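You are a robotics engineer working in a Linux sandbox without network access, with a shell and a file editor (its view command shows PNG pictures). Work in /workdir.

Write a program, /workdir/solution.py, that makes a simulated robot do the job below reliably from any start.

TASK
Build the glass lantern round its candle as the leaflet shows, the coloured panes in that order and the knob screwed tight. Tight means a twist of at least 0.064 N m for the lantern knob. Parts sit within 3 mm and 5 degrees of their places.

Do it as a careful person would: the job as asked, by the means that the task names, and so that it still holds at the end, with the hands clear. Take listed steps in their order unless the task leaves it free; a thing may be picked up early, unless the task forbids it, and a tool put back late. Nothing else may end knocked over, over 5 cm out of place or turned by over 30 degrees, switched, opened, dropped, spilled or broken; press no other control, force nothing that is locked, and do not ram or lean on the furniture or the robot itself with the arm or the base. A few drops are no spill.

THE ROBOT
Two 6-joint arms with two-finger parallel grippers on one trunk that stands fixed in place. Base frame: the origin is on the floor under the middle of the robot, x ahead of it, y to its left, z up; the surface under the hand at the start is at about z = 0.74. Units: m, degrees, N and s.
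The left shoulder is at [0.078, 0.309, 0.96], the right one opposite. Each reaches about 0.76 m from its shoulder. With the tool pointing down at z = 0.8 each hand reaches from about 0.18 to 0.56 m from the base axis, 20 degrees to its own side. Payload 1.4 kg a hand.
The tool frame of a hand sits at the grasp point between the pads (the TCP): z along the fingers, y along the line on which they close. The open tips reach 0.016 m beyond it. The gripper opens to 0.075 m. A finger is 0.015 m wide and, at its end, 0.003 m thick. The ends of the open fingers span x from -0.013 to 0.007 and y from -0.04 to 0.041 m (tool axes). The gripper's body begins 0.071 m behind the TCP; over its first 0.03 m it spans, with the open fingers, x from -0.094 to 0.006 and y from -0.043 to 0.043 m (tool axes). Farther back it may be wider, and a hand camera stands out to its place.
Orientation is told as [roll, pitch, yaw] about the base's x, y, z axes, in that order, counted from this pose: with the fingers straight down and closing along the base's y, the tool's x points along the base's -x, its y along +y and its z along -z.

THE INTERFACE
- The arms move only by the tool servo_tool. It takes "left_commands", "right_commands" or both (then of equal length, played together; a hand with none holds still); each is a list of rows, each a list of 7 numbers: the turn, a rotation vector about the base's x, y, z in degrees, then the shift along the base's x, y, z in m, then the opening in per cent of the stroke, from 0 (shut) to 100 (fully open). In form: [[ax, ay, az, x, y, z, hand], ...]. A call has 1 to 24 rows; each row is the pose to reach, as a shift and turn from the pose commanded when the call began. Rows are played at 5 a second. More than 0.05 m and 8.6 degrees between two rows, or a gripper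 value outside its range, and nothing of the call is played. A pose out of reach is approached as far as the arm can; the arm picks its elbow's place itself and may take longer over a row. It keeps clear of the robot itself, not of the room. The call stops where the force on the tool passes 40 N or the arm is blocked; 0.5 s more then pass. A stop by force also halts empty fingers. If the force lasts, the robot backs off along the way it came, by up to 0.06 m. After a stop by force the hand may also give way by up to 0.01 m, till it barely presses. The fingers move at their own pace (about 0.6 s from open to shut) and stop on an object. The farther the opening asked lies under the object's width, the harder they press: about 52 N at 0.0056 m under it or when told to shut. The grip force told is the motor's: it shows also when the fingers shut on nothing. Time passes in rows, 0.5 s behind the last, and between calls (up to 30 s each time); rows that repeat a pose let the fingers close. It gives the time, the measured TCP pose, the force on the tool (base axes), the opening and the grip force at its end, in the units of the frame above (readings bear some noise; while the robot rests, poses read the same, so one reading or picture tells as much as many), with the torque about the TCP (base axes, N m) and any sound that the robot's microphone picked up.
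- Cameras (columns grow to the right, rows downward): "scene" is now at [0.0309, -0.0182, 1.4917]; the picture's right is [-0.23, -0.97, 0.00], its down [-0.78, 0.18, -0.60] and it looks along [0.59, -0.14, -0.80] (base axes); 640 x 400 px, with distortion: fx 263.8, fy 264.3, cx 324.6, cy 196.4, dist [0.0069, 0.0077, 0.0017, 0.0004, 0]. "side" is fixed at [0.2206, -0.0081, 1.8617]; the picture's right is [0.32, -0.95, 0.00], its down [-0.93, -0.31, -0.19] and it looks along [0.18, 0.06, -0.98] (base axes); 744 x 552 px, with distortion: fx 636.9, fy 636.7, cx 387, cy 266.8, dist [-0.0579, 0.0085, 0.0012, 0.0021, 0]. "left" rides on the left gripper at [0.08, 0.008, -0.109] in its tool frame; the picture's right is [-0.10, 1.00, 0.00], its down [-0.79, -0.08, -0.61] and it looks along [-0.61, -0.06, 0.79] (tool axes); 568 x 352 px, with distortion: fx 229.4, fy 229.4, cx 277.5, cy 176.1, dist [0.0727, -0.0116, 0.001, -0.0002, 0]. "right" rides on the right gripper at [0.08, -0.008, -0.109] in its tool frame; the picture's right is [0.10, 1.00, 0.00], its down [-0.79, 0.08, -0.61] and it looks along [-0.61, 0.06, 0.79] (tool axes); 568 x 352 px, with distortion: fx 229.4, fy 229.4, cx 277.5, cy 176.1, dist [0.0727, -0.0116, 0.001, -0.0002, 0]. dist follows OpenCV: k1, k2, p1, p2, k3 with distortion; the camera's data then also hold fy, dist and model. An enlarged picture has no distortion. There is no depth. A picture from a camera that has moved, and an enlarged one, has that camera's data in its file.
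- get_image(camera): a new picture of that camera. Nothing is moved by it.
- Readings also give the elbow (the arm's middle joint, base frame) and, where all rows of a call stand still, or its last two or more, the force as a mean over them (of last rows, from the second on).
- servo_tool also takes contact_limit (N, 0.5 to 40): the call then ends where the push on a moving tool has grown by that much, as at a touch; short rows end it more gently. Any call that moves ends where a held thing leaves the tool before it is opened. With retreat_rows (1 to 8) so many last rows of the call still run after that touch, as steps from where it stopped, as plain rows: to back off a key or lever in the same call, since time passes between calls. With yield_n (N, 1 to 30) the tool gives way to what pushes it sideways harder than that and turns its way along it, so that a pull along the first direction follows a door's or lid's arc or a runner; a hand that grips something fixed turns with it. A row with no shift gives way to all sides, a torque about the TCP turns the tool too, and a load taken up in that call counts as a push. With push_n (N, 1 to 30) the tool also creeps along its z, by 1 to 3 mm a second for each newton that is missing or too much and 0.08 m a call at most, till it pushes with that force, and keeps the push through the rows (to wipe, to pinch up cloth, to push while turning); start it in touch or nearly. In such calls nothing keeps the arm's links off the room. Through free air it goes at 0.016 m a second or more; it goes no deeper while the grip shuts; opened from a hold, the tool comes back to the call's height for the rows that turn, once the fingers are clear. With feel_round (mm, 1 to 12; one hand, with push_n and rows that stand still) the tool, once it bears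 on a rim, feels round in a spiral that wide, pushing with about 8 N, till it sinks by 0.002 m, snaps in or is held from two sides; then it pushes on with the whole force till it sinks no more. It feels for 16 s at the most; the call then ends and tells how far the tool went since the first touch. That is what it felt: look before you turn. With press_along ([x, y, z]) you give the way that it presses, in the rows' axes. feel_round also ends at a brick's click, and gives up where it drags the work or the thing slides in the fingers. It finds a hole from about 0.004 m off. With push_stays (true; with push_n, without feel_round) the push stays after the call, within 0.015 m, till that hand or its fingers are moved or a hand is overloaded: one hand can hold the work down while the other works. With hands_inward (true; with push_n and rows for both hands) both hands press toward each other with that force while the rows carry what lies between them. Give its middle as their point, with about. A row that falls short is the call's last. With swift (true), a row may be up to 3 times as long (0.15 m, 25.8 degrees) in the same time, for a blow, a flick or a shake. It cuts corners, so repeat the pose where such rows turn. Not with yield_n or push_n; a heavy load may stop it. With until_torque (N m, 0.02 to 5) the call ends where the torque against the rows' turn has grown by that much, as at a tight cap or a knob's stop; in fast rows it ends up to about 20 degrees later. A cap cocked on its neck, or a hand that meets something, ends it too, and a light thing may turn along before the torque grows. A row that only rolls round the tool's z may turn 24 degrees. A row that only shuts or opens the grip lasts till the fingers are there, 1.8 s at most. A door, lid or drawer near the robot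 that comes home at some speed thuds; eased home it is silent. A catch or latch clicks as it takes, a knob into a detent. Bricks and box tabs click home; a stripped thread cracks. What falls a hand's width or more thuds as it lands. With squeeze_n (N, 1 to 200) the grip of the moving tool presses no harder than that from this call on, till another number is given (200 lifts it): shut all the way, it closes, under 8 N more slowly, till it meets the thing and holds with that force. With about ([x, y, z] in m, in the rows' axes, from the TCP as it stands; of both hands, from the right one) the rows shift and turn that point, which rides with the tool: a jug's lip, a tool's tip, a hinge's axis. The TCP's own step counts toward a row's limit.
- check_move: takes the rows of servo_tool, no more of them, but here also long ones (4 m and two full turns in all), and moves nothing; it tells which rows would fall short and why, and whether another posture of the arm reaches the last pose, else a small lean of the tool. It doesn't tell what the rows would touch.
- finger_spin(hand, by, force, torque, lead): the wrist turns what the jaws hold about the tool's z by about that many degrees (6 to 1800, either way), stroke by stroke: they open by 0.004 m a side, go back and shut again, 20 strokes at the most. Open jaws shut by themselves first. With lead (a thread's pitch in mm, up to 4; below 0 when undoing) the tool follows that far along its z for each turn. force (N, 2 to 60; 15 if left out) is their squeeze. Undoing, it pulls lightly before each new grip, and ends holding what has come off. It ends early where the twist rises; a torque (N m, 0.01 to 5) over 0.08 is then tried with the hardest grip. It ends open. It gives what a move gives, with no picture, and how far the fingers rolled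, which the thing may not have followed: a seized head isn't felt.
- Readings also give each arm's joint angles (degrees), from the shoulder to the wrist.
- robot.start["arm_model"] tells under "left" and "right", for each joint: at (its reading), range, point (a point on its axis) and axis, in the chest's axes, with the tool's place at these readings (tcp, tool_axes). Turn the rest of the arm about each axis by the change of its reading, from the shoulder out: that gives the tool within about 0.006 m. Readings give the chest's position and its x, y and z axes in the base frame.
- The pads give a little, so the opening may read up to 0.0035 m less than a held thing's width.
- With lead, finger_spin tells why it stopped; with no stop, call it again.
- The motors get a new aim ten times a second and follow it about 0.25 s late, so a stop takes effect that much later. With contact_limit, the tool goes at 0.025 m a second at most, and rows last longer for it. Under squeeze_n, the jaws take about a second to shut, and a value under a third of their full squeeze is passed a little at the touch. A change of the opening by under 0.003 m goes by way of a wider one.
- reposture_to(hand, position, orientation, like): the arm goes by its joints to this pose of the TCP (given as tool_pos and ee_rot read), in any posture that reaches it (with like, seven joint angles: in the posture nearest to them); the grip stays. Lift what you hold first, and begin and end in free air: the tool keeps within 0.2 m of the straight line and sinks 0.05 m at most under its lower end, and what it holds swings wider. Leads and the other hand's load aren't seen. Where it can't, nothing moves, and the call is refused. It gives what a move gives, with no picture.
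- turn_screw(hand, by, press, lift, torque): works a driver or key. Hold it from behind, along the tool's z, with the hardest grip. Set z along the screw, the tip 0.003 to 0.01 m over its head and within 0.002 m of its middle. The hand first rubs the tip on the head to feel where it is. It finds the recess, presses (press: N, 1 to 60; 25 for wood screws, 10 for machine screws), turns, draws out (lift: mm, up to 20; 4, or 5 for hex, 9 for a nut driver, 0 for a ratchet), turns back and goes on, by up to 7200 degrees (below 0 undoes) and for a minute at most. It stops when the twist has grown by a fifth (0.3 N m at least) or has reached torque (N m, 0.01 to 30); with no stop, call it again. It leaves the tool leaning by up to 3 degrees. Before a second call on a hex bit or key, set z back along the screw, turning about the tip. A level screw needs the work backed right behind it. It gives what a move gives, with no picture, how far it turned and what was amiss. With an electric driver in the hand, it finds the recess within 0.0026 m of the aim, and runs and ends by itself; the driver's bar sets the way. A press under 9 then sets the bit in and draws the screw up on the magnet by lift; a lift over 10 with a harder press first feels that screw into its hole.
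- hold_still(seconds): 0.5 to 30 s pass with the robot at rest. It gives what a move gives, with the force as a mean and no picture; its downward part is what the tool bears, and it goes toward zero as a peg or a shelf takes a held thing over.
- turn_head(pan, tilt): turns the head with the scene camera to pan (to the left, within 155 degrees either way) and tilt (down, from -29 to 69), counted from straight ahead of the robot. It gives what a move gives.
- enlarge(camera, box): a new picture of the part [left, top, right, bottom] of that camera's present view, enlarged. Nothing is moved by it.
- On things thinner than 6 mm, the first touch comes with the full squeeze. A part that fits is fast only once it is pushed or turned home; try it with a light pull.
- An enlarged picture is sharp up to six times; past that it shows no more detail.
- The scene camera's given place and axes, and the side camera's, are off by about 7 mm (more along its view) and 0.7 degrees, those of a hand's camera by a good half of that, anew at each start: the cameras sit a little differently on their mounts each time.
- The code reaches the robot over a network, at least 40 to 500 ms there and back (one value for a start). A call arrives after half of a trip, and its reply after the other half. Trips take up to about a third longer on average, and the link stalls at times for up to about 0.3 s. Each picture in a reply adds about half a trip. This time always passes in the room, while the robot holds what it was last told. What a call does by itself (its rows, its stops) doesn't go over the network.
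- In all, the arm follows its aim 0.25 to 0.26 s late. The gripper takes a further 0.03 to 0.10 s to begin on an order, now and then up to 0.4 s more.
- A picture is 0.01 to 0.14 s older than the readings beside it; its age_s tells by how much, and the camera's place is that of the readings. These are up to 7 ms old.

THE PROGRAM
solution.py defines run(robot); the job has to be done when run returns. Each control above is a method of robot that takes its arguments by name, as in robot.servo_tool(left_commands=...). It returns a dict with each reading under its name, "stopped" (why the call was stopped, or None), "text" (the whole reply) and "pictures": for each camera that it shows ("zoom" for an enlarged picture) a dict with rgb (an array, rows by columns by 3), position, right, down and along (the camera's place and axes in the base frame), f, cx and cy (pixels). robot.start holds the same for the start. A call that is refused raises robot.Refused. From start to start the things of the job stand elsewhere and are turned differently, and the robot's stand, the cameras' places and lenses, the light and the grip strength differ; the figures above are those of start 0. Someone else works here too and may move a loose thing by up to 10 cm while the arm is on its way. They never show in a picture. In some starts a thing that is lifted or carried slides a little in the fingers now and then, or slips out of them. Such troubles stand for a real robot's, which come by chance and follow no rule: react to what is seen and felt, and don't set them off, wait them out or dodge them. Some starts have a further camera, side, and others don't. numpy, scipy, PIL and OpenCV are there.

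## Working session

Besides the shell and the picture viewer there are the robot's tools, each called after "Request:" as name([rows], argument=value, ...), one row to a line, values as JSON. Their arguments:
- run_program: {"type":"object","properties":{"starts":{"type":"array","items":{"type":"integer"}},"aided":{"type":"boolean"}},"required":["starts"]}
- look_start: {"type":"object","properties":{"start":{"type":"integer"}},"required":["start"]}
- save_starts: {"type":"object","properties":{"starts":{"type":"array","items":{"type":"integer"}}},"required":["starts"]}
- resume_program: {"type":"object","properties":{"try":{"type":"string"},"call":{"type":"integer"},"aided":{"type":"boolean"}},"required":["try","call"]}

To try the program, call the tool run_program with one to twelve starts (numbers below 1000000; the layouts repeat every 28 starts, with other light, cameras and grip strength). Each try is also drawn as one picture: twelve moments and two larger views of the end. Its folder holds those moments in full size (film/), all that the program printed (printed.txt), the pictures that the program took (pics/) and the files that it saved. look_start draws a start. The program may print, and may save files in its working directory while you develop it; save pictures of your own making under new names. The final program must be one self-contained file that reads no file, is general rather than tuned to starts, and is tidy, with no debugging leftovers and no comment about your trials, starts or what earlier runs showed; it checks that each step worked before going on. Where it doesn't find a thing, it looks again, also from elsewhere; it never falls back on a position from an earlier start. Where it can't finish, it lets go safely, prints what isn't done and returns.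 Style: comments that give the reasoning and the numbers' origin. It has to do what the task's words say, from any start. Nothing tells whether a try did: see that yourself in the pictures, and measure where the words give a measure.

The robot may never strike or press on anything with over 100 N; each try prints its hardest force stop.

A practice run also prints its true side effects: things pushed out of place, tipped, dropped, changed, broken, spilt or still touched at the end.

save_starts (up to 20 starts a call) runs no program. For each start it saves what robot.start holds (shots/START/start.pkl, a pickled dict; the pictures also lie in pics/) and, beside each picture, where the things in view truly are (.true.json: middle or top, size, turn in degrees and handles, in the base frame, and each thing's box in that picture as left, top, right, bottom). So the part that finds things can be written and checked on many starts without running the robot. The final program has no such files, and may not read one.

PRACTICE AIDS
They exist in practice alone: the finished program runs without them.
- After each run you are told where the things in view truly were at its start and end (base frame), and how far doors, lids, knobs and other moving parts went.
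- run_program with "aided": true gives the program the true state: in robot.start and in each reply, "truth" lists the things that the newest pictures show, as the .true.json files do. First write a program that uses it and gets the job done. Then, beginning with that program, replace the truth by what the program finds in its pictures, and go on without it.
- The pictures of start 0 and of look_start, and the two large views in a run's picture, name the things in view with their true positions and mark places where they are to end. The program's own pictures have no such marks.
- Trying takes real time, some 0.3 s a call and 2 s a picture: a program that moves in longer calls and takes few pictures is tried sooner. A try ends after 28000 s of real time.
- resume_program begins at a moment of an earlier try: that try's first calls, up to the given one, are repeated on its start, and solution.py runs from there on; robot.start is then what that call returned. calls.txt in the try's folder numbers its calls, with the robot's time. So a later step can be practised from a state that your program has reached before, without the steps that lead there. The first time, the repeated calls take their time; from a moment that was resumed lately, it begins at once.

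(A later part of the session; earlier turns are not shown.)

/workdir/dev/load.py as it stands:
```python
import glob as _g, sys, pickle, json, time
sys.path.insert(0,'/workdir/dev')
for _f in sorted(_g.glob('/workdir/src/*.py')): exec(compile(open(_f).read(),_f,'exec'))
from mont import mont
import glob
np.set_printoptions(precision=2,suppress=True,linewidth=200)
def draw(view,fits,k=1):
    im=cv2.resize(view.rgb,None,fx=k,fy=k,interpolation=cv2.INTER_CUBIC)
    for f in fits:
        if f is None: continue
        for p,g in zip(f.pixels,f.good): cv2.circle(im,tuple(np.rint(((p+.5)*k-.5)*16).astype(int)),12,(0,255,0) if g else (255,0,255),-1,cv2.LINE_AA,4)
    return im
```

```bash
cd /workdir; cat src/30_belief* src/40_vision* src/50_arm*
```

```text
# ---------------------------------------------------------------- what is believed
# The readings are off by degrees and the fits are to half a millimetre, so one
# Kalman filter holds every unknown: the arms' and cameras' errors and the pose
# of each thing. Every picture of a known thing sharpens all of them together.

SLOTS = 6 * 30


def adjoint(T):
    """Takes a small turn and shift in the frame T into the frame that T is given in."""
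    A = np.kron(np.eye(2), T[:3, :3])
    A[3:, :3] = np.cross(T[:3, 3], T[:3, :3].T).T
    return A


class Belief:
    def __init__(self):
        self.covariance = np.zeros((SLOTS, SLOTS))
        self.unknowns = []

    def correct(self, change):
        for unknown in self.unknowns:
            unknown.correct(change[unknown.slot])


class Unknown:
    """Six numbers of the belief."""

    def __init__(self, belief, value, sigma):
        self.belief = belief
        self.slot = slice(6 * len(belief.unknowns), 6 * len(belief.unknowns) + 6)
        belief.unknowns.append(self)
        self.reset(value, sigma)

    def reset(self, value, sigma, keep=0.0):
        """Starts afresh, but for the share keep of the old ties to the other unknowns."""
        P = self.belief.covariance
        P[self.slot] *= keep
        P[:, self.slot] *= keep
        P[self.slot, self.slot] += (1 - keep ** 2) * np.diag(np.square(sigma))
        self.value = value

    def correct(self, change):
        self.value = self.value + change


class Frame(Unknown):
    """A pose that rides on a parent; without one it stands in the room."""

    def __init__(self, belief, parent, value, sigma):
        super().__init__(belief, value, sigma)
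        self.parent = parent

    def correct(self, change):
        self.value = self.value @ from_twist(change)

    @property
    def pose(self):
        return self.parent.pose @ self.value if self.parent else self.value

    def sensitivity(self):
        """How the frame moves in the room with each number of the belief."""
        J = self.parent.sensitivity() if self.parent else np.zeros((6, SLOTS))
        J[:, self.slot] += adjoint(self.pose)
        return J

    def against(self, other):
        """The same as seen from another frame, in this one's own axes."""
        return adjoint(inv(self.pose)) @ (self.sensitivity() - (other.sensitivity() if other else 0))

    def doubt(self, other):
        """Covariance of this pose as seen from another frame."""
        J = self.against(other)
        return J @ self.belief.covariance @ J.T + np.diag(spread(0.001, 0.001) ** 2)

    def ride_on(self, parent):
        A = np.eye(SLOTS)
        A[self.slot] = self.against(parent)
        self.belief.covariance = A @ self.belief.covariance @ A.T
        self.value = inv(parent.pose) @ self.pose if parent else self.pose
        self.parent = parent

    def loosen(self, covariance):
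        self.belief.covariance[self.slot, self.slot] += covariance

    def observe(self, other, relative, information):
        """Takes in the likeliest pose in the other frame and how firmly it was measured."""
        J, C = self.against(other), self.doubt(other)
        PJ = self.belief.covariance @ J.T
        for _ in range(2):    # once more, since a correction by degrees isn't linear
            gap = to_twist(inv(self.pose) @ other.pose @ relative)
            self.belief.correct(PJ @ np.linalg.solve(C, gap))
        gain = np.linalg.solve(np.eye(6) + information @ C, information)
        self.belief.covariance -= PJ @ (gain + gain.T) @ PJ.T / 2


# ---------------------------------------------------------------- pictures

# Hue and its half range (degrees), least and most saturation, least brightness.
COLOURS = {"table": (217, 14, 0.2, 0.6, 60), "grey": (0, 181, 0, 0.2, 60),
           "pale": (0, 181, 0, 0.22, 150), "warm": (28, 38, 0.14, 1, 25),
           "wax": (35, 40, 0, 0.55, 80), "red": (355, 20, 0.45, 1, 25),
           "yellow": (42, 20, 0.4, 1, 40), "green": (130, 45, 0.4, 1, 20),
           "blue": (236, 18, 0.52, 1, 25)}
DIRECTIONS = 12    # edges are sorted into so many directions


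class View:
    """An enlarged picture (these have no distortion), made ready for matching edges."""

    def __init__(self, picture):
        self.rgb = np.ascontiguousarray(picture["rgb"])
        self.f, self.centre = picture["f"], np.array([picture["cx"], picture["cy"]])
        self.size = np.array(self.rgb.shape[1::-1])
        values = self.rgb.astype(np.float32) + 8
        # Squaring undoes the camera's gamma, which would draw edges to their dark side.
        self.light = cv2.GaussianBlur(values ** 2, (0, 0), 0.8)
        # The root does the opposite, so that edges in the shade are found too.
        soft = cv2.GaussianBlur(22 * np.sqrt(values), (0, 0), 1.1)
        gx, gy = cv2.Sobel(soft, cv2.CV_32F, 1, 0), cv2.Sobel(soft, cv2.CV_32F, 0, 1)
        channel = np.hypot(gx, gy).argmax(2)[..., None]
        gx, gy = (np.take_along_axis(g, channel, 2)[..., 0] for g in (gx, gy))
        self.grain = np.median(np.hypot(gx, gy))
        edges = cv2.Canny((4 * gx).astype(np.int16), (4 * gy).astype(np.int16),
                          32 + 6 * self.grain, 72 + 12 * self.grain, L2gradient=True) > 0
        rows, columns = np.nonzero(edges)
        angles = np.arctan2(gy[edges], gx[edges])
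        self.gaps = np.full((DIRECTIONS, *edges.shape), 99, np.float32)
        for k in range(DIRECTIONS):
            blank = np.ones(edges.shape, np.uint8)
            blank[rows, columns] = np.abs(np.sin(angles - k * np.pi / DIRECTIONS)) > 0.3
            self.gaps[k, 1:-1, 1:-1] = cv2.distanceTransform(blank, cv2.DIST_L2, 3)[1:-1, 1:-1]

    def pixels(self, points):
        return self.centre + self.f * points[..., :2] / np.maximum(points[..., 2:], 0.01)

    def inside(self, pixels, margin=4):
        return ((pixels > margin) & (pixels < self.size - 1 - margin)).all(-1)

    def index(self, pixels):
        whole = np.rint(pixels).clip(0, self.size - 1).astype(int)
        return whole[..., 1], whole[..., 0]

    def mask(self, colour):
        hue, half, least, most, bright = COLOURS[colour]
        h, s, v = cv2.split(cv2.cvtColor(cv2.GaussianBlur(self.rgb.astype(np.float32), (0, 0), 1),
                                         cv2.COLOR_RGB2HSV))
        return (np.abs((h - hue + 180) % 360 - 180) < half) & (s >= least) & (s <= most) & (v > bright)

    def across(self, points, tangents):
        """Pixels of points on edges, and the unit vectors across the edges there."""
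        pixels = self.pixels(points)
        along = self.pixels(points + 0.1 * MM * tangents) - pixels
        return pixels, along[..., ::-1] * [-1, 1] / (norm(along, axis=-1, keepdims=True) + 1e-12)

    def match(self, pixels, normals, tolerance):
        """About the share of the points that have an edge of their direction so near."""
        k = np.rint(np.arctan2(normals[..., 1], normals[..., 0]) * DIRECTIONS / np.pi).astype(int)
        return (1 / (1 + (self.gaps[(k % DIRECTIONS, *self.index(pixels))] / tolerance) ** 2)).mean(-1)

    def snap(self, pixels, normals, reach):
        """How far along each normal the best edge lies, and its contrast (0 if none)."""
        steps = np.arange(-reach - 1.5, reach + 1.6, 0.5)
        lines = pixels[:, None] + steps[:, None] * normals[:, None]
        aside = normals[:, None, ::-1] * [1.5, -1.5]
        profile = np.mean([cv2.remap(self.light, (lines + k * aside).astype(np.float32), None,
                                     cv2.INTER_CUBIC, borderMode=cv2.BORDER_REPLICATE)
                           for k in (-1, 0, 1)], 0)
        slope = norm(profile[:, 2:] - profile[:, :-2], axis=2)
        before, here, after, steps = slope[:, :-2], slope[:, 1:-1], slope[:, 2:], steps[2:-2]
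        soft = 22 * np.abs(profile) ** 0.25
        contrast = norm(soft[:, 3:-1] - soft[:, 1:-3], axis=2)
        contrast *= (here >= before) & (here > after) & (contrast > 2 + 0.3 * self.grain)
        merit = contrast / (contrast + 8) * np.exp(-0.85 * (steps / reach) ** 2)
        best = np.arange(len(merit)), merit.argmax(1)
        peak = 0.25 * (after - before)[best] / np.maximum((2 * here - before - after)[best], 1e-6)
        return steps[best[1]] + peak.clip(-0.25, 0.25), contrast[best]


def edge_samples(shape, view, T, hidden=None, margin=4):
    """Points on the edges that show with the shape at T in the camera's frame,
    some 6 pixels apart, with their tangents and the numbers of their edges."""
    eye = inv(T)[:3, 3]
    segments, numbers = shape.segments(eye)
    ends = view.pixels(apply(T, segments))
    counts = (norm(ends[:, 1] - ends[:, 0], axis=1) // 6).clip(1, 80).astype(int)
    which = np.repeat(np.arange(len(segments)), counts)
    share = np.concatenate([np.arange(1, n + 1) / (n + 1) for n in counts])
    along = segments[which, 1] - segments[which, 0]
    points = segments[which, 0] + share[:, None] * along
    # Of glass only the outline shows well: edges with none of it behind them either.
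    tested = 2 * points - eye if shape.colour in PANES_FROM_ABOVE else points
    shown = view.inside(view.pixels(apply(T, points)), margin)
    shown &= ~shape.hides(eye, tested, -0.1 * MM)
    if hidden and shown.any():
        shown[shown] = ~hidden(apply(T, points[shown]))
    return points[shown], (along / norm(along, axis=1)[:, None])[shown], numbers[which][shown]


def search(view, T, points, tangents, doubt, random):
    """The twist of the pose T, within its doubt, that lays the points best on edges.
    Random poses are bred with a shrinking tolerance."""
    some = random.permutation(len(points))[:160]
    points, seen = points[some], apply(T, points[some])
    pixels, normals = view.across(seen, tangents[some] @ T[:3, :3].T)
    root = np.linalg.cholesky(doubt)
    moves = (np.cross(root[:3].T[:, None], points) + root[3:].T[:, None]) @ T[:3, :3].T
    flow = (view.pixels(seen + moves / 100) - pixels).reshape(6, -1) * 100
    power, modes = np.linalg.eigh(flow @ flow.T / len(points))
    swing = np.sqrt(np.maximum(power, 1e-9))    # pixels per standard deviation of each mode
    moves = modes.T @ moves.reshape(6, -1)
    tolerance = max(1.5, swing.max() / 7)
    count = int(np.clip(30 * np.maximum(swing / tolerance, 1).prod(), 200, 3000))
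    brood = np.r_[np.zeros((1, 6)), random.normal(0, 1.3, (count, 6))]
    while True:
        moved = view.pixels(seen + (brood @ moves).reshape(len(brood), -1, 3))
        merit = view.match(moved, normals, tolerance) - 0.004 * (brood ** 2).sum(1)
        best = brood[np.argsort(-merit)[:max(count // 80, 10)]]
        if tolerance < 1.5:
            return root @ modes @ best[0]
        scatter = random.normal(size=(20 * len(best), 6)) * np.minimum(0.6 * tolerance / swing, 0.5)
        brood = np.r_[best, np.repeat(best, 20, 0) + scatter]
        tolerance *= 0.75


Fit = namedtuple("Fit", "pose information quality pixels good")


def fit(shape, view, expected, doubt, hidden, random):
    """The shape's likeliest pose in the camera's frame; None if too little of it is in view.
    The quality is the share of the samples that end on an edge."""
    points, tangents, _ = edge_samples(shape, view, expected, hidden, -20)
    if len(points) < 15:
        return None
    T = expected @ from_twist(search(view, expected, points, tangents, doubt, random))
    prior = inv(doubt)
    for reach in (5, 4, 3, 2.5, 2.5):
        points, tangents, numbers = edge_samples(shape, view, T, hidden)
        if len(points) < 15:
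            return None
        seen = apply(T, points)
        pixels, normals = view.across(seen, tangents @ T[:3, :3].T)
        offsets, contrast = view.snap(pixels, normals, reach)
        scale = view.f / seen[:, 2]
        slope = np.c_[normals, -(normals * seen[:, :2]).sum(1) / seen[:, 2]] * scale[:, None] @ T[:3, :3]
        J = np.c_[np.cross(points, slope), slope]
        # Each sample has 0.3 px of noise. All of an edge share a further 0.15 px, and
        # 0.1 mm because the real edge is rounded, so a long edge counts little more.
        shared = np.hypot(0.15, 0.1 * MM * scale)
        trust = contrast / (contrast + 6) / (0.3 ** 2 + np.bincount(numbers)[numbers] * shared ** 2)
        misses, pull = offsets, prior @ to_twist(inv(expected) @ T)
        for _ in range(3):
            weights = trust / (1 + (misses / (0.25 * reach + shared)) ** 2) ** 2
            information = J.T @ (J * weights[:, None])
            step = np.linalg.solve(information + prior, J.T @ (weights * offsets) - pull)
            misses = offsets - J @ step
        T = T @ from_twist(step)
    good = (contrast > 0) & (np.abs(misses) < 0.6 + 2.5 * shared)
    return Fit(T, information, good.mean(), view.pixels(apply(T, points)), good)


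def sweep(shape, view, camera, rest, wanted, on_table):
    """Poses on the table, best first, at which the shape (lying as rest says)
    covers wanted pixels and its edges fall on the picture's."""
    step = max(4 * MM, shape.radius / 14)    # 4 degrees move its rim by as much
    spots = np.mgrid[0.1:1.0:step, -0.65:0.65:step].reshape(2, -1).T
    spots = np.c_[spots, np.full(len(spots), TABLE)][on_table(spots) > 0]
    into_view = inv(camera)
    centres = apply(into_view, spots + UP * apply(rest, shape.middle)[2])
    near = cv2.dilate(wanted.astype(np.uint8), np.ones((25, 25))) > 0
    spots = spots[near[view.index(view.pixels(centres))] & view.inside(view.pixels(centres))]
    if not len(spots):
        return []
    # Turns are counted from the line of sight, so that the same edges show at every spot.
    bearing = np.arctan2(*(spots - camera[:3, 3]).T[1::-1])
    frames = np.tile(np.eye(4), (len(spots), 1, 1))
    frames[:, :3, :3], frames[:, :3, 3] = Rotation.from_rotvec(np.outer(bearing, UP)).as_matrix(), spots
    probes = shape.hull[np.linspace(0, len(shape.hull) - 1, 16).astype(int)] * 0.75 + shape.middle * 0.25
    merits, poses = [], []
    for yaw in shape.yaws if abs(rest[2, 2]) > 0.9 else np.arange(0, 360, 4) * DEG:
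        T = into_view @ frames @ placed(0, 0, 0, yaw) @ rest
        filled = wanted[view.index(view.pixels(carried(T, probes)))].mean(1)
        T, filled = T[filled > 0.5], filled[filled > 0.5]
        if len(T):
            points, tangents, _ = edge_samples(shape, view, T[len(T) // 2], margin=-999)
            some = np.linspace(0, len(points) - 1, 70).astype(int)
            pixels, normals = view.across(carried(T, points[some]),
                                          tangents[some] @ np.swapaxes(T[:, :3, :3], 1, 2))
            merit = view.match(pixels, normals, 0.8 * step * view.f / T[:, 2:3, 3]) * (1 + filled)
            best = np.argsort(-merit)[:200]
            merits.append(merit[best])
            poses.append(camera @ T[best])
    found = []
    for T in np.concatenate(poses)[np.argsort(-np.concatenate(merits))[:300]] if poses else []:
        if all(norm(T[:3, 3] - other[:3, 3]) > 3 * step for other in found):
            found.append(T)
    return found[:3]


# ---------------------------------------------------------------- an arm

class Trouble(Exception):
    """A step did not go as meant."""


# Properties of this kind of arm, from comparing commands, readings and pictures.
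PLAY = 0.165 * DEG                                  # the first joint's gear play, each way
HOP = 25 * MM
SWING = np.array([0.8, 0, 0, 0, 1.2, 1.2]) * DEG    # a move that surely gets past friction and play
SCATTER = np.array([0.05, 0.15, 0.15, 0.1, 0.09, 0.1]) * DEG    # of where a joint comes to rest
SAG = np.array([0, 0.75, 1.2, 1.8, 3.5, 0]) * DEG   # per metre of the hand's lever
WANDER = np.array([0.07, 0.04, 0.04, 0.06, 0.06, 0.06]) * DEG    # what all that leaves unexplained


def eased(length):
    """Shares of a way of so many full rows, starting softly and dying away:
    soft joints ring after a sudden stop and then stick anywhere."""
    for count in range(3, 999):
        rows = np.arange(count)
        steps = np.minimum(1, np.minimum(0.4 * 2.0 ** rows, 0.03 * 2.4 ** rows[::-1]))
        if steps.sum() >= length:
            return np.cumsum(steps) / steps.sum()


def resampled(path, marks, wanted):
    return np.stack([np.interp(wanted, marks, column) for column in np.transpose(path)], -1)


class Arm:
    """Postures and poses here are the true ones as far as they are known;
    only motors and aim are in the robot's own terms."""

    def __init__(self, robot, belief, hand):
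        self.robot, self.hand = robot, hand
        self.motors = read_joints(robot.start, hand)
        self.aim = forward(hand, self.motors)    # the pose last commanded
        self.trim, self.landings = np.zeros(6), np.zeros(6)    # learnt anew at each spot
        self.slack = 0.0
        self.opening = self.width = STROKE
        self.load = None
        self.root = Frame(belief, None, pose(p=shoulder(hand)), spread((0.4, 0.8, 0.1), (11, 6, 6)))
        self.zero = Unknown(belief, np.zeros(6), np.array([0.6, 0.6, 0.6, 3, 3, 3]) * DEG)
        self.sag = Unknown(belief, SAG, 0.7 * SAG)
        self.wander = Unknown(belief, np.zeros(6), WANDER)
        self.mount = inv(self.aim) @ camera_pose(robot.start["pictures"][hand])
        self.camera = Frame(belief, self, self.mount, spread(0.35, 3))

    def error(self, q):
        frames = link_frames(self.hand, q)
        centre = frames[5] @ [0, 0, -0.07, 1]    # about where the hand's weight acts
        levers = [-np.cross(F[..., :3, k], centre[..., :3] - F[..., :3, 3])[..., 2]
                  for F, k in zip(frames, JOINT_AXES)]
        return self.zero.value + self.wander.value + self.sag.value * np.stack(levers, -1), levers

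    @property
    def joints(self):
        return self.motors + self.error(self.motors + self.zero.value)[0] + self.slack * np.eye(6)[0]

    @property
    def command(self):
        return inverse(self.hand, self.aim)

    @property
    def stand(self):
        return self.root.value @ pose(p=-shoulder(self.hand))

    @property
    def pose(self):
        return self.frames(self.joints)[-1]

    def frames(self, q):
        return [self.stand @ F for F in link_frames(self.hand, q)]

    def posture(self, T):
        return inverse(self.hand, inv(self.stand) @ T)

    def room(self, q):
        return joint_room(q - self.zero.value)

    def screws(self):
        """How the tool moves in the room with each joint."""
        return np.array([adjoint(F)[:, k] for F, k in zip(self.frames(self.joints), JOINT_AXES)]).T

    def sensitivity(self):
        J, screws = self.root.sensitivity(), self.screws()
        J[:, self.zero.slot] = J[:, self.wander.slot] = screws
        J[:, self.sag.slot] = screws * self.error(self.joints)[1]
        return J

    def note(self, motors):
        """Takes in a new reading. The first link stays behind until its play is used up."""
        moved = motors - self.motors
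        self.slack = np.clip(self.slack - moved[0], -PLAY, PLAY)
        self.motors = motors
        keep = np.exp(-norm(moved) / (25 * DEG) - min(abs(moved[0]) / DEG, 0.5))
        self.wander.reset(self.wander.value * keep, WANDER, keep)

    def play(self, poses, **options):
        for first in range(0, len(poses), 24):
            some = poses[first:first + 24]
            rows = [np.r_[turn_vector(T[:3, :3] @ self.aim[:3, :3].T) / DEG,
                          T[:3, 3] - self.aim[:3, 3], 100 * self.opening / STROKE].tolist()
                    for T in some]
            self.reply = self.robot.servo_tool(**{self.hand + "_commands": rows}, **options)
            self.aim, self.width = some[-1], self.reply[self.hand + "_width"]
            self.note(read_joints(self.reply, self.hand))
            if self.reply["stopped"]:
                self.aim = forward(self.hand, self.motors)
                raise Trouble(f"the {self.hand} arm stopped: {self.reply['stopped']}")
            if self.load and not self.holds(self.load):
                raise Trouble(f"the {self.load.name} has left the fingers")

    def rows(self, path, pace):
        """The path cut into rows; pace is the most that the tool goes in one."""
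        path = resampled(path, np.arange(len(path)), np.arange(16 * len(path) - 15) / 16)
        T = forward(self.hand, path)
        # A row of 30 mm is paired with one of 7 degrees, which is inside the robot's limits.
        turns = norm(np.diff(T[:, :3, :3], axis=0), axis=(1, 2)) / np.sqrt(2) * 30 * MM / (7 * DEG)
        marks = np.r_[0, np.cumsum(np.maximum(norm(np.diff(T[:, :3, 3], axis=0), axis=1), turns))]
        return resampled(path, marks, eased(marks[-1] / pace) * marks[-1])

    def drive(self, path, pace):
        self.play(forward(self.hand, self.rows([self.command, *path], pace)))

    def order(self, postures):
        """The command that brings the arm to a posture."""
        if np.any(self.room(postures) < -2 * DEG):
            raise Trouble(f"out of the {self.hand} arm's reach")
        return postures - self.error(postures)[0] + self.trim

    def follow(self, path, pace=30 * MM):
        self.drive(self.order(np.array(path)), pace)

    def learn(self, posture, share):
        """Makes up in later commands for a share of what the last one fell short of the posture."""
        self.trim += share * (posture - self.joints).clip(-2 * DEG, 2 * DEG)

    def line(self, start, end):
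        """Postures that take the tool straight from one pose to another."""
        twist = to_twist(inv(start) @ end)
        count = int(max(norm(twist[3:]) / (6 * MM), norm(twist[:3]) / (3 * DEG))) + 2
        return self.posture(np.array([start @ from_twist(twist * s) for s in np.linspace(0, 1, count)]))

    def glide(self, T, pace=10 * MM):
        self.follow(self.line(self.pose, T)[1:], pace)

    def pursue(self, T, pace=5 * MM):
        """Like glide, but it keeps the strain that is on the joints, so each call that falls short pushes harder."""
        self.drive(self.command + self.order(self.line(self.pose, T)[1:]) - self.order(self.joints), pace)

    def miss(self, goal, point, slack):
        """How far point, a pose that rides with the tool, is from goal in units
        of slack, and how far it goes with each joint."""
        here = inv(self.pose @ point)
        return to_twist(here @ goal) / slack, adjoint(here) @ self.screws() / slack[:, None]

    def descent(self, point):
        """Turns of the pitching joints per metre that point sinks straight down. The tool
        pitches a little with it, so that none of the three is slow enough to stick."""
        J = jacobian(self.hand, self.joints, point[:3, 3])[3:, 1:4]
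        outward = turn(UP * self.joints[0])[:, 0]
        pitches = np.linspace(-2, 2, 17)
        ways = np.linalg.solve([outward @ J, J[2], np.ones(3)], [0 * pitches, 0 * pitches - 1, pitches]).T
        return np.r_[0, ways[np.argmax(np.abs(ways).min(1).clip(0, 1.6) - 0.05 * np.abs(pitches))], 0, 0]

    def land(self, goal, point, slack):
        """Hops up and comes down with point on goal. Sticking joints make no small steps, but
        the same way down repeats to some 0.5 mm. Joints 1, 5 and 6 swing back and forth at the
        top if that gains more than their scatter loses; else friction holds them still."""
        miss, J = self.miss(goal, point, slack)
        choices = []
        for moving in product((0, 1), [1], [1], [1], (0, 1), (0, 1)):
            step = np.linalg.lstsq(J * moving, miss, rcond=None)[0]
            choices.append((norm(miss - J @ step) ** 2 + norm(J * moving * SCATTER) ** 2, moving, step))
        _, moving, step = min(choices)
        end, swing = self.joints + step, SWING * moving
        order = np.where(moving, self.order(end), self.command)
        top = order - HOP * self.descent(point)
        rows = [*self.rows([self.command, top - swing], 15 * MM)]
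        if swing.any():
            rows += [top - share * swing for share in (0.6, 0.25, 0.08, 0)]
        # The last rows let it creep to a halt before it is read.
        self.play(forward(self.hand, [*rows, *self.rows([top, order], 4 * MM), order, order]))
        if moving[0]:
            self.slack = -PLAY
        self.landings += moving
        self.learn(end, moving / self.landings.clip(1, 3))

    def dip(self, depth, point):
        self.drive([self.command + depth * self.descent(point)], 4 * MM)

    def grip(self, opening, **options):
        self.opening = min(opening, STROKE)
        self.play([self.aim], **options)

    def holds(self, part):
        """The pads give, so the opening reads up to 3.5 mm under the width."""
        return max(part.width - 4.5 * MM, 1 * MM) < self.width < part.width + 2 * MM
```

```bash
cd /workdir; cat src/60_scene*; cat dev/wrap.py exp/g1.py dev/build.sh dev/ed.py dev/off.py
```

```text
# ---------------------------------------------------------------- the scene

class Thing(Frame):
    def __init__(self, belief, name, shape, sockets=()):
        super().__init__(belief, None, np.eye(4), np.zeros(6))
        self.name, self.shape = name, shape
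        self.known = False
        count = shape.symmetry or 24
        self.turns = np.array([placed(0, 0, 0, 2 * np.pi * k / count) for k in range(count)])
        self.sockets = np.reshape(sockets, (-1, 3)) * MM    # where other parts enter it

    @property
    def hull(self):
        return apply(self.pose, self.shape.hull)

    def unsettle(self, degrees, mm):
        """Allows that it has turned and slid on its level so much."""
        root = adjoint(pose(self.pose[:3, :3].T)) * spread((0, 0, degrees), (mm, mm, 0))
        self.loosen(root @ root.T)

    def likest(self, T, other):
        """Of the poses that look like T, the one nearest to the other."""
        return max(T @ self.turns, key=lambda turned: (turned * other)[:3, :3].sum())

    def jolt(self):
        """Covariance of what a slide in the fingers or a nudge may do to its pose."""
        if isinstance(self.parent, Arm):
            root = adjoint(inv(self.value) @ pose(p=PAD)) * spread((1, 5, 1), (4, 0.7, 4))
            return root @ root.T
        return np.diag((spread(2, 3) if self.parent else spread((0, 0, 4), (5, 5, 0))) ** 2)


def shortest_way(start, goal, scale, clearance, margin, random):
    """A few straight legs from start to goal, or None. scale turns the coordinates into
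    metres. The way keeps margin clear, except where it leaves and nears its two ends."""
    ends = np.array([start, goal])
    at_ends = clearance(ends) - 2 * MM

    def spare(points):
        away = norm((points[:, None] - ends) * scale, axis=2)
        return clearance(points) - np.minimum(margin, (at_ends + 0.08 * away).min(1))

    def free(a, b):
        return spare(np.linspace(a, b, int(norm((b - a) * scale) / (10 * MM)) + 2)).min() >= 0

    if free(start, goal):
        return ends
    count = 500
    nodes = start + random.uniform(-0.1, 1.1, (count, 1)).clip(0, 1) * (goal - start)
    nodes += random.normal(size=nodes.shape) * random.uniform(0.005, 0.12, (count, 1)) / scale
    nodes = np.r_[ends, nodes[spare(nodes) > 3 * MM][:120]]
    lengths = norm((nodes[:, None] - nodes) * scale, axis=2) + 0.03    # a corner costs 3 cm
    checked = set()
    for _ in range(700):
        before = dijkstra(lengths, indices=1, return_predecessors=True)[1]
        if before[0] < 0:
            break
        way = [0]
        while way[-1] != 1:
            way.append(before[way[-1]])
        for leg in zip(way, way[1:]):
            if leg not in checked and not free(*nodes[list(leg)]):
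                lengths[leg] = lengths[leg[::-1]] = np.inf
                break
            checked.add(leg)
        else:
            return nodes[way]
    return None


class Scene:
    """The robot and the things round it: seeing them, and moving clear of them."""

    SEEN = 0.5    # a fit of the right thing has 0.6 to 0.95 of its samples on edges
    JOINT_SCALE = np.array([0.5, 0.4, 0.35, 0.25, 0.2, 0.12])    # metres moved per radian

    def __init__(self, robot):
        self.robot, self.belief = robot, Belief()
        self.random = np.random.default_rng(0)
        self.lenses = robot.start["pictures"]
        self.arms = {hand: Arm(robot, self.belief, hand) for hand in SIDE}
        self.cameras = {hand: arm.camera for hand, arm in self.arms.items()}
        self.cameras["scene"] = Frame(self.belief, None, camera_pose(self.lenses["scene"]),
                                      spread(0.7, (7, 7, 10)))
        self.deck = block_shape(320, 900, 160)    # the shelf that the arms stand on
        self.leaflet = Thing(self.belief, "leaflet", leaflet_shape())

    @property
    def things(self):
        return [thing for thing in self.belief.unknowns if isinstance(thing, Thing) and thing.known]

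    def other(self, arm):
        return self.arms["left" if arm.hand == "right" else "right"]

    # ------------------------------------------------------------ seeing

    def blinds(self, but=None, without=None):
        """A function that tells which points in the room are hidden from an eye."""
        solids = [(thing.shape, inv(thing.pose), 0.7 * MM) for thing in self.things
                  if thing is not but and thing.shape.colour not in PANES_FROM_ABOVE]
        arms = [arm for arm in self.arms.values() if arm is not without]
        solids += [(finger_shape(arm.width), inv(arm.pose), 1.5 * MM) for arm in arms]
        balls = np.concatenate([link_balls(arm.frames(arm.joints)) for arm in arms])

        def hidden(eye, points):
            rays, centres = points - eye, balls[:, :3] - eye
            nearest = (rays @ centres.T / (rays ** 2).sum(1)[:, None]).clip(0, 1)
            through = norm(nearest[..., None] * rays[:, None] - centres, axis=2) < balls[:, 3]
            result = (through & (norm(centres, axis=1) > 30 * MM)).any(1)    # not its own housing
            for shape, into, grow in solids:
                result |= shape.hides(apply(into, eye), apply(into, points), grow)
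            return result

        return hidden

    def picture(self, camera, focus, border=5 * MM):
        """An enlarged picture of the points in focus; None if they are out of view."""
        lens, points = self.lenses[camera], apply(inv(self.cameras[camera].pose), focus)
        points = points[points[:, 2] > 0.5 * norm(points, axis=1)]
        if not len(points):
            return None
        size = np.array(lens["rgb"].shape[1::-1])
        flat = points[:, :2] / points[:, 2:]
        bulge = 1 + lens.get("dist", [0])[0] * (flat ** 2).sum(1, keepdims=True)
        pixels = flat * bulge * lens["f"] + [lens["cx"], lens["cy"]]
        scale = lens["f"] / points[:, 2].mean()
        low, high = np.clip([pixels.min(0) - border * scale, pixels.max(0) + border * scale], 0, size)
        if (high - low).min() < 4:
            return None
        # At most six times, and at most 4 pixels a millimetre: beyond, edges look rounded.
        half = size / 2 * np.clip(max(*(high - low + 4) / size, scale * MM / 4), 1 / 6, 1)
        middle = np.clip((low + high) / 2, half, size - half)
        box = np.rint(np.r_[middle - half, middle + half]).astype(int).tolist()
        picture = self.robot.enlarge(camera=camera, box=box)["pictures"]["zoom"]
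        if camera in self.arms:    # the arm creeps a little after its reply; this is newer
            arm = self.arms[camera]
            arm.note(inverse(camera, camera_pose(picture) @ inv(arm.mount)))
        return View(picture)

    def try_fit(self, camera, view, thing, extra=0):
        frame, hidden = self.cameras[camera], self.blinds(thing)
        T = frame.pose
        return fit(thing.shape, view, inv(T) @ thing.pose, thing.doubt(frame) + extra,
                   lambda points: hidden(T[:3, 3], apply(T, points)), self.random)

    def look(self, camera, things, focus=None):
        """Measures the things in one picture. Returns for each True, False
        (it isn't where it should be) or None (that place doesn't show)."""
        frame = self.cameras[camera]
        doubt = np.sqrt(np.trace(things[0].doubt(frame)[3:, 3:]))
        focus = np.concatenate([thing.hull for thing in things]) if focus is None else focus
        view = self.picture(camera, focus, 5 * MM + 1.5 * doubt)
        verdicts = []
        for thing in things:
            result = view and self.try_fit(camera, view, thing)
            if result and result.quality < 0.9:    # it may have moved since it was last seen
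                moved = self.try_fit(camera, view, thing, thing.jolt())
                if moved and moved.quality > max(0.7, result.quality + 0.08 + 4 / len(moved.good)):
                    thing.loosen(thing.jolt())
                    result = moved
            verdicts.append(result and bool(result.quality > self.SEEN))
            if verdicts[-1]:
                thing.observe(frame, result.pose, result.information)
        return verdicts

    def overview(self):
        """Finds the blue table and the leaflet on it."""
        whole = self.picture("scene", block_shape(800, 1100, 270).hull + [0.55, 0, TABLE])
        blue = cv2.morphologyEx(whole.mask("table").astype(np.uint8), cv2.MORPH_OPEN, np.ones((3, 3)))
        contours = cv2.findContours(blue, cv2.RETR_EXTERNAL, cv2.CHAIN_APPROX_SIMPLE)[0]
        if not contours:
            raise Trouble("no table in sight")
        largest = max(map(cv2.contourArea, contours))    # what stands on it may cut it in pieces
        pixels = np.concatenate([c[:, 0] for c in contours if cv2.contourArea(c) > 0.03 * largest])
        head = self.cameras["scene"].pose
        rays = np.c_[(pixels - whole.centre) / whole.f, np.ones(len(pixels))] @ head[:3, :3].T
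        outline = head[:3, 3] + rays * (TABLE - head[2, 3]) / rays[:, 2:]
        self.table = cv2.boxPoints(cv2.minAreaRect(outline[:, :2].astype(np.float32)))
        # The leaflet is only kept clear of, so a rough place will do.
        for T in sweep(self.leaflet.shape, whole, head, np.eye(4), whole.mask("pale"), self.on_table)[:1]:
            self.leaflet.value, self.leaflet.known = T, True

    def on_table(self, points):
        """How far inside the table's rim the points are."""
        sides = np.roll(self.table, -1, 0) - self.table
        inward = sides[:, ::-1] * [-1, 1] / norm(sides, axis=1)[:, None]
        return ((points[..., None, :2] - self.table) * inward).sum(-1).min(-1)

    def find(self, thing, camera, rests=(np.eye(4),)):
        """Searches the whole table for a thing, which may lie in any of the ways in rests."""
        before, thing.known, thing.parent = thing.pose, False, None
        view = self.picture(camera, np.c_[np.linspace(self.table, np.roll(self.table, 2, 0), 9).reshape(-1, 2),
                                          np.full(36, TABLE)], 20 * MM)
        if view is None:
            return False
        T = self.cameras[camera].pose
        wanted = view.mask(thing.shape.colour).astype(np.uint8)
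        for known in self.things:
            if known.parent is not thing:
                outline = view.pixels(apply(inv(T), known.hull)).astype(np.int32)
                cv2.fillConvexPoly(wanted, cv2.convexHull(outline), 0)
        for rest in rests:
            for candidate in sweep(thing.shape, view, T, rest, wanted, self.on_table):
                thing.reset(thing.likest(candidate, before), spread(0.05, 0.1))
                thing.unsettle(3, max(3, thing.shape.radius / 14 / MM))
                if self.look(camera, [thing])[0]:
                    thing.known = True
                    return True
        thing.value = before
        return False

    # ------------------------------------------------------------ moving

    def clearance(self, arm, postures, opening, load=None, alone=False):
        """For each posture, the least gap between the arm, or the points of a load (in the
        tool's frame), and anything else; alone, as if the other arm were out of the way."""
        frames = arm.frames(postures)
        body = link_balls(frames) + [0, 0, 0, 5 * MM]
        balls = [body, carried(frames[-1], finger_balls(opening))]
        if load is not None:
            balls.append(carried(frames[-1], np.c_[load, np.zeros(len(load))]))
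        balls = np.concatenate(balls, 1)
        gaps = balls[..., 2] - TABLE
        solids = [(thing.shape, thing.pose) for thing in self.things if thing is not arm.load]
        for shape, T in solids + [(self.deck, placed(0, 0, TABLE))]:
            near = norm(balls[..., :3] - apply(T, shape.middle), axis=-1) < shape.radius + balls[..., 3] + 0.06
            if near.any():
                gaps[near] = np.minimum(gaps[near], shape.distance(apply(inv(T), balls[near][:, :3])))
        if not alone:
            other = self.other(arm)
            frames = other.frames(other.joints)
            theirs = np.r_[link_balls(frames), carried(frames[-1], finger_balls(other.width)[::3])]
            apart = norm(balls[:, ::2, None, :3] - theirs[:, :3], axis=-1) - theirs[:, 3]
            # 25 mm more between the arms, or the robot's own guard would stop the move.
            gaps[:, ::2] = np.minimum(gaps[:, ::2], apart.min(-1) - 25 * MM)
        return np.where(arm.room(postures) > 0, (gaps - balls[..., 3]).min(1), -1)

    def travel(self, arm, posture):
        arm.order(posture)
        load = arm.load and apply(arm.load.value, arm.load.shape.hull)
        opening = max(arm.width, arm.opening)
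        for margin in (25 * MM, 15 * MM, 8 * MM):
            way = shortest_way(arm.joints, posture, self.JOINT_SCALE,
                               lambda q: self.clearance(arm, q, opening, load), margin, self.random)
            if way is not None:
                arm.landings[:] = 0
                arm.trim *= arm.load is not None    # elsewhere only a load's share of it holds good
                arm.follow(way[1:])
                arm.learn(posture, 0.7)
                return
        raise Trouble(f"no clear way for the {arm.hand} arm")

    def park(self, arm):
        """Folds the arm out to its own side, where it hides nothing from the head."""
        posture = np.array([60 * SIDE[arm.hand], -15, 10, -25, 0, 0]) * DEG
        if norm(arm.joints - posture) > 10 * DEG:
            self.travel(arm, posture)

    def viewpoints(self, arm, focus, margin):
        """Clear postures in which the hand's camera has the point before it, past
        the fingertips, and where the camera then is."""
        postures = self.random.uniform([-45, -30, -45, -110, -50, -70], [45, 60, 60, -10, 50, 70],
                                       (20000, 6)) * DEG
        postures[:, 0] += np.arctan2(*(focus - shoulder(arm.hand))[1::-1])
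        cameras = arm.frames(postures)[-1] @ arm.camera.value
        x, y, z = np.einsum("nij,ni->jn", cameras[:, :3, :3], focus - cameras[:, :3, 3])
        fitting = np.flatnonzero((np.abs(z - 0.27) < 0.1) & (np.abs(x) < 0.4 * z)
                                 & (np.abs(y + 0.42 * z) < 0.12 * z))[:200]
        fitting = fitting[self.clearance(arm, postures[fitting], STROKE) > margin]
        return postures[fitting], cameras[fitting, :3, 3]

    def watch(self, arm, points, doubts, slack):
        """Puts a hand where its camera tells most about the points. doubts are their
        covariances, and slack takes an error into units of what is allowed."""
        hidden = self.blinds(without=arm)
        postures, eyes = self.viewpoints(arm, points.mean(0), 30 * MM)
        merits = []
        for posture, eye in zip(postures, eyes):
            rays = (points - eye) / norm(points - eye, axis=1)[:, None]
            # A picture places a point to about 0.2 mm across the line of sight.
            told = (np.eye(3) - rays[:, None] * rays[..., None]) / (0.2 * MM) ** 2
            gain = (doubts - inv(inv(doubts) + told))[~hidden(eye, points - 15 * MM * rays)].sum(0)
            merits.append(np.trace(slack @ gain @ slack.T) / (1 + 0.05 * norm(posture - arm.joints))
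                          / (1 + norm(points.mean(0) - eye)))
        if any(merits):
            self.travel(arm, postures[np.argmax(merits)])
        return any(merits)

    def calibrate(self, arm, thing):
        """Looks at one thing from postures as unlike as can be, which tells the joints' errors apart."""
        used = []
        for margin in (60 * MM, 35 * MM, 35 * MM):
            postures, _ = self.viewpoints(arm, thing.hull.mean(0), margin)
            if len(postures):
                unlike = norm(postures[:, None] - used, axis=2).min(1) if used else -norm(postures[:, 4:], axis=1)
                used.append(postures[unlike.argmax()])
                self.travel(arm, used[-1])
                self.look(arm.hand, [thing])

# ================= debugging wrapper (not part of the final program)
import os, sys, pickle, time, types, traceback
cv2.setNumThreads(1)
np.set_printoptions(precision=2, suppress=True, linewidth=200)
class D: calls=0; t=0; n=0; fits=[]; truth=[]; log=None; view=None; pic=None; job=None
def say(*a):
    if D.log is None: os.makedirs('dbg',exist_ok=True); D.log=open('log.txt','w',buffering=1)
    print('%d t%.0f'%(D.calls,D.t),*a,file=D.log)
def tw(T): d=to_twist(T); return '[%.1f %.1f %.1f | %.1f %.1f %.1f]'%(*d[:3]/DEG,*d[3:]/MM)
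class Proxy:
    def __init__(s,r): s.r=r; s.start=r.start; s.Refused=r.Refused
    def __getattr__(s,name):
        f=getattr(s.r,name)
        def g(**k):
            D.calls+=1
            r=f(**k)
            D.t=r.get('time',D.t) or D.t
            if 'zoom' in r.get('pictures',{}): D.pic=r['pictures']['zoom']; D.truth=r.get('truth') or []
            else:
                odd=[l for l in r['text'].split('\n') if not l.startswith(('left_','right_','time','chest','head')) and l.strip()]
                txt=' / '.join(odd)
                if r['stopped'] or txt not in D.__dict__.get('common',()): say('   ROBOT',name,r['stopped'],txt[:300]) if (r['stopped'] or any(w in txt.lower() for w in ('sound','heard','click','thud','crack','reach','short','micro'))) else None
            return r
        return g
def _draw(view,fits):
    im=view.rgb.copy()
    for f in fits:
        for p,g in zip(f.pixels,f.good): cv2.circle(im,tuple(np.rint(p*16).astype(int)),9,(0,255,0) if g else (255,0,255),-1,cv2.LINE_AA,4)
    return im
_pic,_try,_look=Scene.picture,Scene.try_fit,Scene.look
def picture_(s,camera,*a,**k):
    v=_pic(s,camera,*a,**k); D.view=v; D.fits=[]
    if v: cv2.imwrite('dbg/%04d.jpg'%D.calls,v.rgb[...,::-1],[1,92])
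    return v
def try_(s,camera,view,thing,*a):
    E=inv(s.cameras[camera].pose)@thing.pose
    r=_try(s,camera,view,thing,*a)
    if a and not (r and r.quality>max(.7,D.fits[-1][1].quality+.08+4/len(r.good))): return r
    D.fits.append((thing,r,E,'JUMP-' if a else '')); return r
def look_(s,camera,things,*a,**k):
    v=_look(s,camera,things,*a,**k)
    if D.view:
        cv2.imwrite('dbg/%04d.jpg'%D.calls,_draw(D.view,{t:f for t,f,*_ in D.fits if f}.values())[...,::-1],[1,88])
        say('  look',camera,*['%s:%s'%(j+t.name.replace(' ','_'),f and '%.2f/%d%s'%(f.quality,len(f.good),tw(inv(E)@f.pose))) for t,f,E,j in D.fits])
    return v
Scene.picture,Scene.try_fit,Scene.look=picture_,try_,look_
_follow=Arm.follow
def follow_(s,path,*a,**k):
    try: return _follow(s,path,*a,**k)
    finally:
        W=s.frames(np.array(path)[-1])[-1]
        say('  move',s.hand[0],(s.pose[:3,3]/MM).round().astype(int),'err',((s.pose[:3,3]-W[:3,3])/MM).round(1),'dq',(s.joints-np.array(path)[-1])/DEG,'w%.1f'%(s.width/MM),'F',getattr(s,'reply',{}).get(s.hand+'_ft_force'))
Arm.follow=follow_
_land=Arm.land
def land_(s,goal,point,*a):
    n=s.landings.copy(); _land(s,goal,point,*a); say('  land',''.join(str(j+1) if s.landings[j]>n[j] else '.' for j in range(6)),tw(inv(goal)@s.pose@point),'trim',(s.trim/DEG).round(1))
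Arm.land=land_
_pursue=Arm.pursue
def pursue_(s,T,*a):
    _pursue(s,T,*a); say('  pursue',s.hand[0],(s.pose[:3,3]/MM).round().astype(int),'err',((s.pose[:3,3]-T[:3,3])/MM).round(1),(turn_vector(s.pose[:3,:3]@T[:3,:3].T)/DEG).round(1),'F',s.reply[s.hand+'_ft_force'],s.reply[s.hand+'_ft_torque'])
Arm.pursue=pursue_
class _P(pickle.Pickler):
    def persistent_id(s,o):
        if isinstance(o,Proxy): return 'robot'
        if isinstance(o,(type,types.FunctionType)) and globals().get(getattr(o,'__name__',''))is o and o.__module__==Arm.__module__: return o.__name__
def checkpoint(job,what=''):
    with open('dbg/ck%04d.pkl'%D.calls,'wb') as f: _P(f,2).dump(job)
    say('CHECKPOINT',what)
def restore(path,robot):
    class U(pickle.Unpickler):
        def persistent_load(s,k): return robot if k=='robot' else globals()[k]
    D.calls=int(path[-8:-4]); old=U(open(path,'rb')).load()
    new=Job(types.SimpleNamespace(start=pickle.load(open('/workdir/shots/0/start.pkl','rb'))))
    pairs=list(zip(old.belief.unknowns,new.belief.unknowns))+[(old.arms[h],new.arms[h]) for h in SIDE]
    for o,n in pairs:
        for k,v in n.__dict__.items():
            if k not in o.__dict__ or (isinstance(o,Thing) and k not in('belief','slot','value','parent','known','seat','seated','name','home')): setattr(o,k,v)
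    for k,v in new.__dict__.items():
        if k not in old.__dict__: setattr(old,k,v)
    return old
def traced(cls,name,ck=False):
    f=getattr(cls,name)
    def g(s,*a,**k):
        what=' '.join([name]+[getattr(x,'name',None) or x.hand for x in a if isinstance(x,(Thing,Arm))])
        checkpoint(s,what) if ck else say('>',what)
        try: return f(s,*a,**k)
        except Trouble as e:
            if not getattr(e,'told',0): e.told=1; say('TROUBLE in',what,':',e)
            raise
    setattr(cls,name,g)
RESUME=None
def main(robot): _run(robot)
_run=globals().get('run')
def run(robot):
    say('start'); t=time.process_time()
    try: main(Proxy(robot))
    except Exception: say(traceback.format_exc()); print('CRASH',traceback.format_exc()[-300:])
    say('END cpu %.0f'%(time.process_time()-t))
if 'Job' in globals():
    _plan,_sight,_height=Job.grasp,Job.sight,Job.height
    def plan_(s,arm,part,grip):
        say('> grasp',arm.hand,part.name,'tilt %.0f'%(np.arccos(-grip[2,2])/DEG),'pad',apply(grip,PAD)/MM,'q',(arm.posture(part.pose@grip)/DEG).round()); _plan(s,arm,part,grip)
    def sight_(s,part,*a,**k):
        r=_sight(s,part,*a,**k); g,gs=s.goal(part); say('  off',tw(inv(g)@part.pose),'mis %.2f'%s.misplaced(part),'sd',np.sqrt(np.diag(part.doubt(gs[0])))/spread(1,1)); return r
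    def height_(s,part):
        r=_height(s,part); m='  at '+tw(inv(s.goal(part)[0])@part.pose)+(' F%s'%part.parent.reply[part.parent.hand+'_ft_force'] if isinstance(part.parent,Arm) else '')
        if m!=D.__dict__.get('last'): say(m); D.last=m
        return r
    Job.grasp,Job.sight,Job.height=plan_,sight_,height_
    for n in ('place','bring','screw','make_room','recover'):
        if hasattr(Job,n): traced(Job,n,True)
    for n in ('enter','lower','let_go','locate','shift_base'):
        if hasattr(Job,n): traced(Job,n)
def tighten(self,arm,stroke,free,first,last):
    say('R free',len(free),np.mean(free),np.std(free),first/DEG,last/DEG)
    for sq in (10,10,10):
        t=stroke(first,last,first,sq); say('R',sq,t,self.height(self.knob)/MM,heading(self.base.pose)/DEG)
    for sq in (6,10,15,15,22,22,32,32,50,50):
        t=stroke(first,first-40*DEG,first,sq); say('R',sq,t,self.height(self.knob)/MM,heading(self.base.pose)/DEG)
    stroke(first,first-40*DEG,0,10)
Job.tighten=tighten
#!/bin/bash
# build.sh [final] | [extra files...]
cd /workdir
if [ "$1" = final ]; then cat src/*.py > solution.py; else cat src/*.py dev/wrap.py "$@" > solution.py; fi
python3 -c "import ast;ast.parse(open('solution.py').read())" && wc -l solution.py
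def sub(f,a,b):
    import glob
    f=glob.glob(f'/workdir/src/{f}*')[0] if '/' not in f else f
    s=open(f).read(); assert s.count(a)==1,(f,a,s.count(a)); open(f,'w').write(s.replace(a,b))
def between(f,a,b,new):
    import glob
    f=glob.glob(f'/workdir/src/{f}*')[0] if '/' not in f else f
    s=open(f).read(); assert s.count(a)==1,(f,a,s.count(a)); i=s.index(a); j=s.index(b,i+len(a)) if b else len(s); open(f,'w').write(s[:i]+new+s[j:])
# offline: load a checkpoint
exec(open('/workdir/dev/load.py').read())
import os; os.makedirs('/tmp/off',exist_ok=True); os.chdir('/tmp/off')
exec(open('/workdir/dev/wrap.py').read())
def say(*a): print(*a)
def ck(run,n=None):
    fs=sorted(glob.glob(f'/workdir/runs/{run}/dbg/ck*.pkl')); return restore(fs[-1] if n is None else f'/workdir/runs/{run}/dbg/ck{n:04d}.pkl',None)
```

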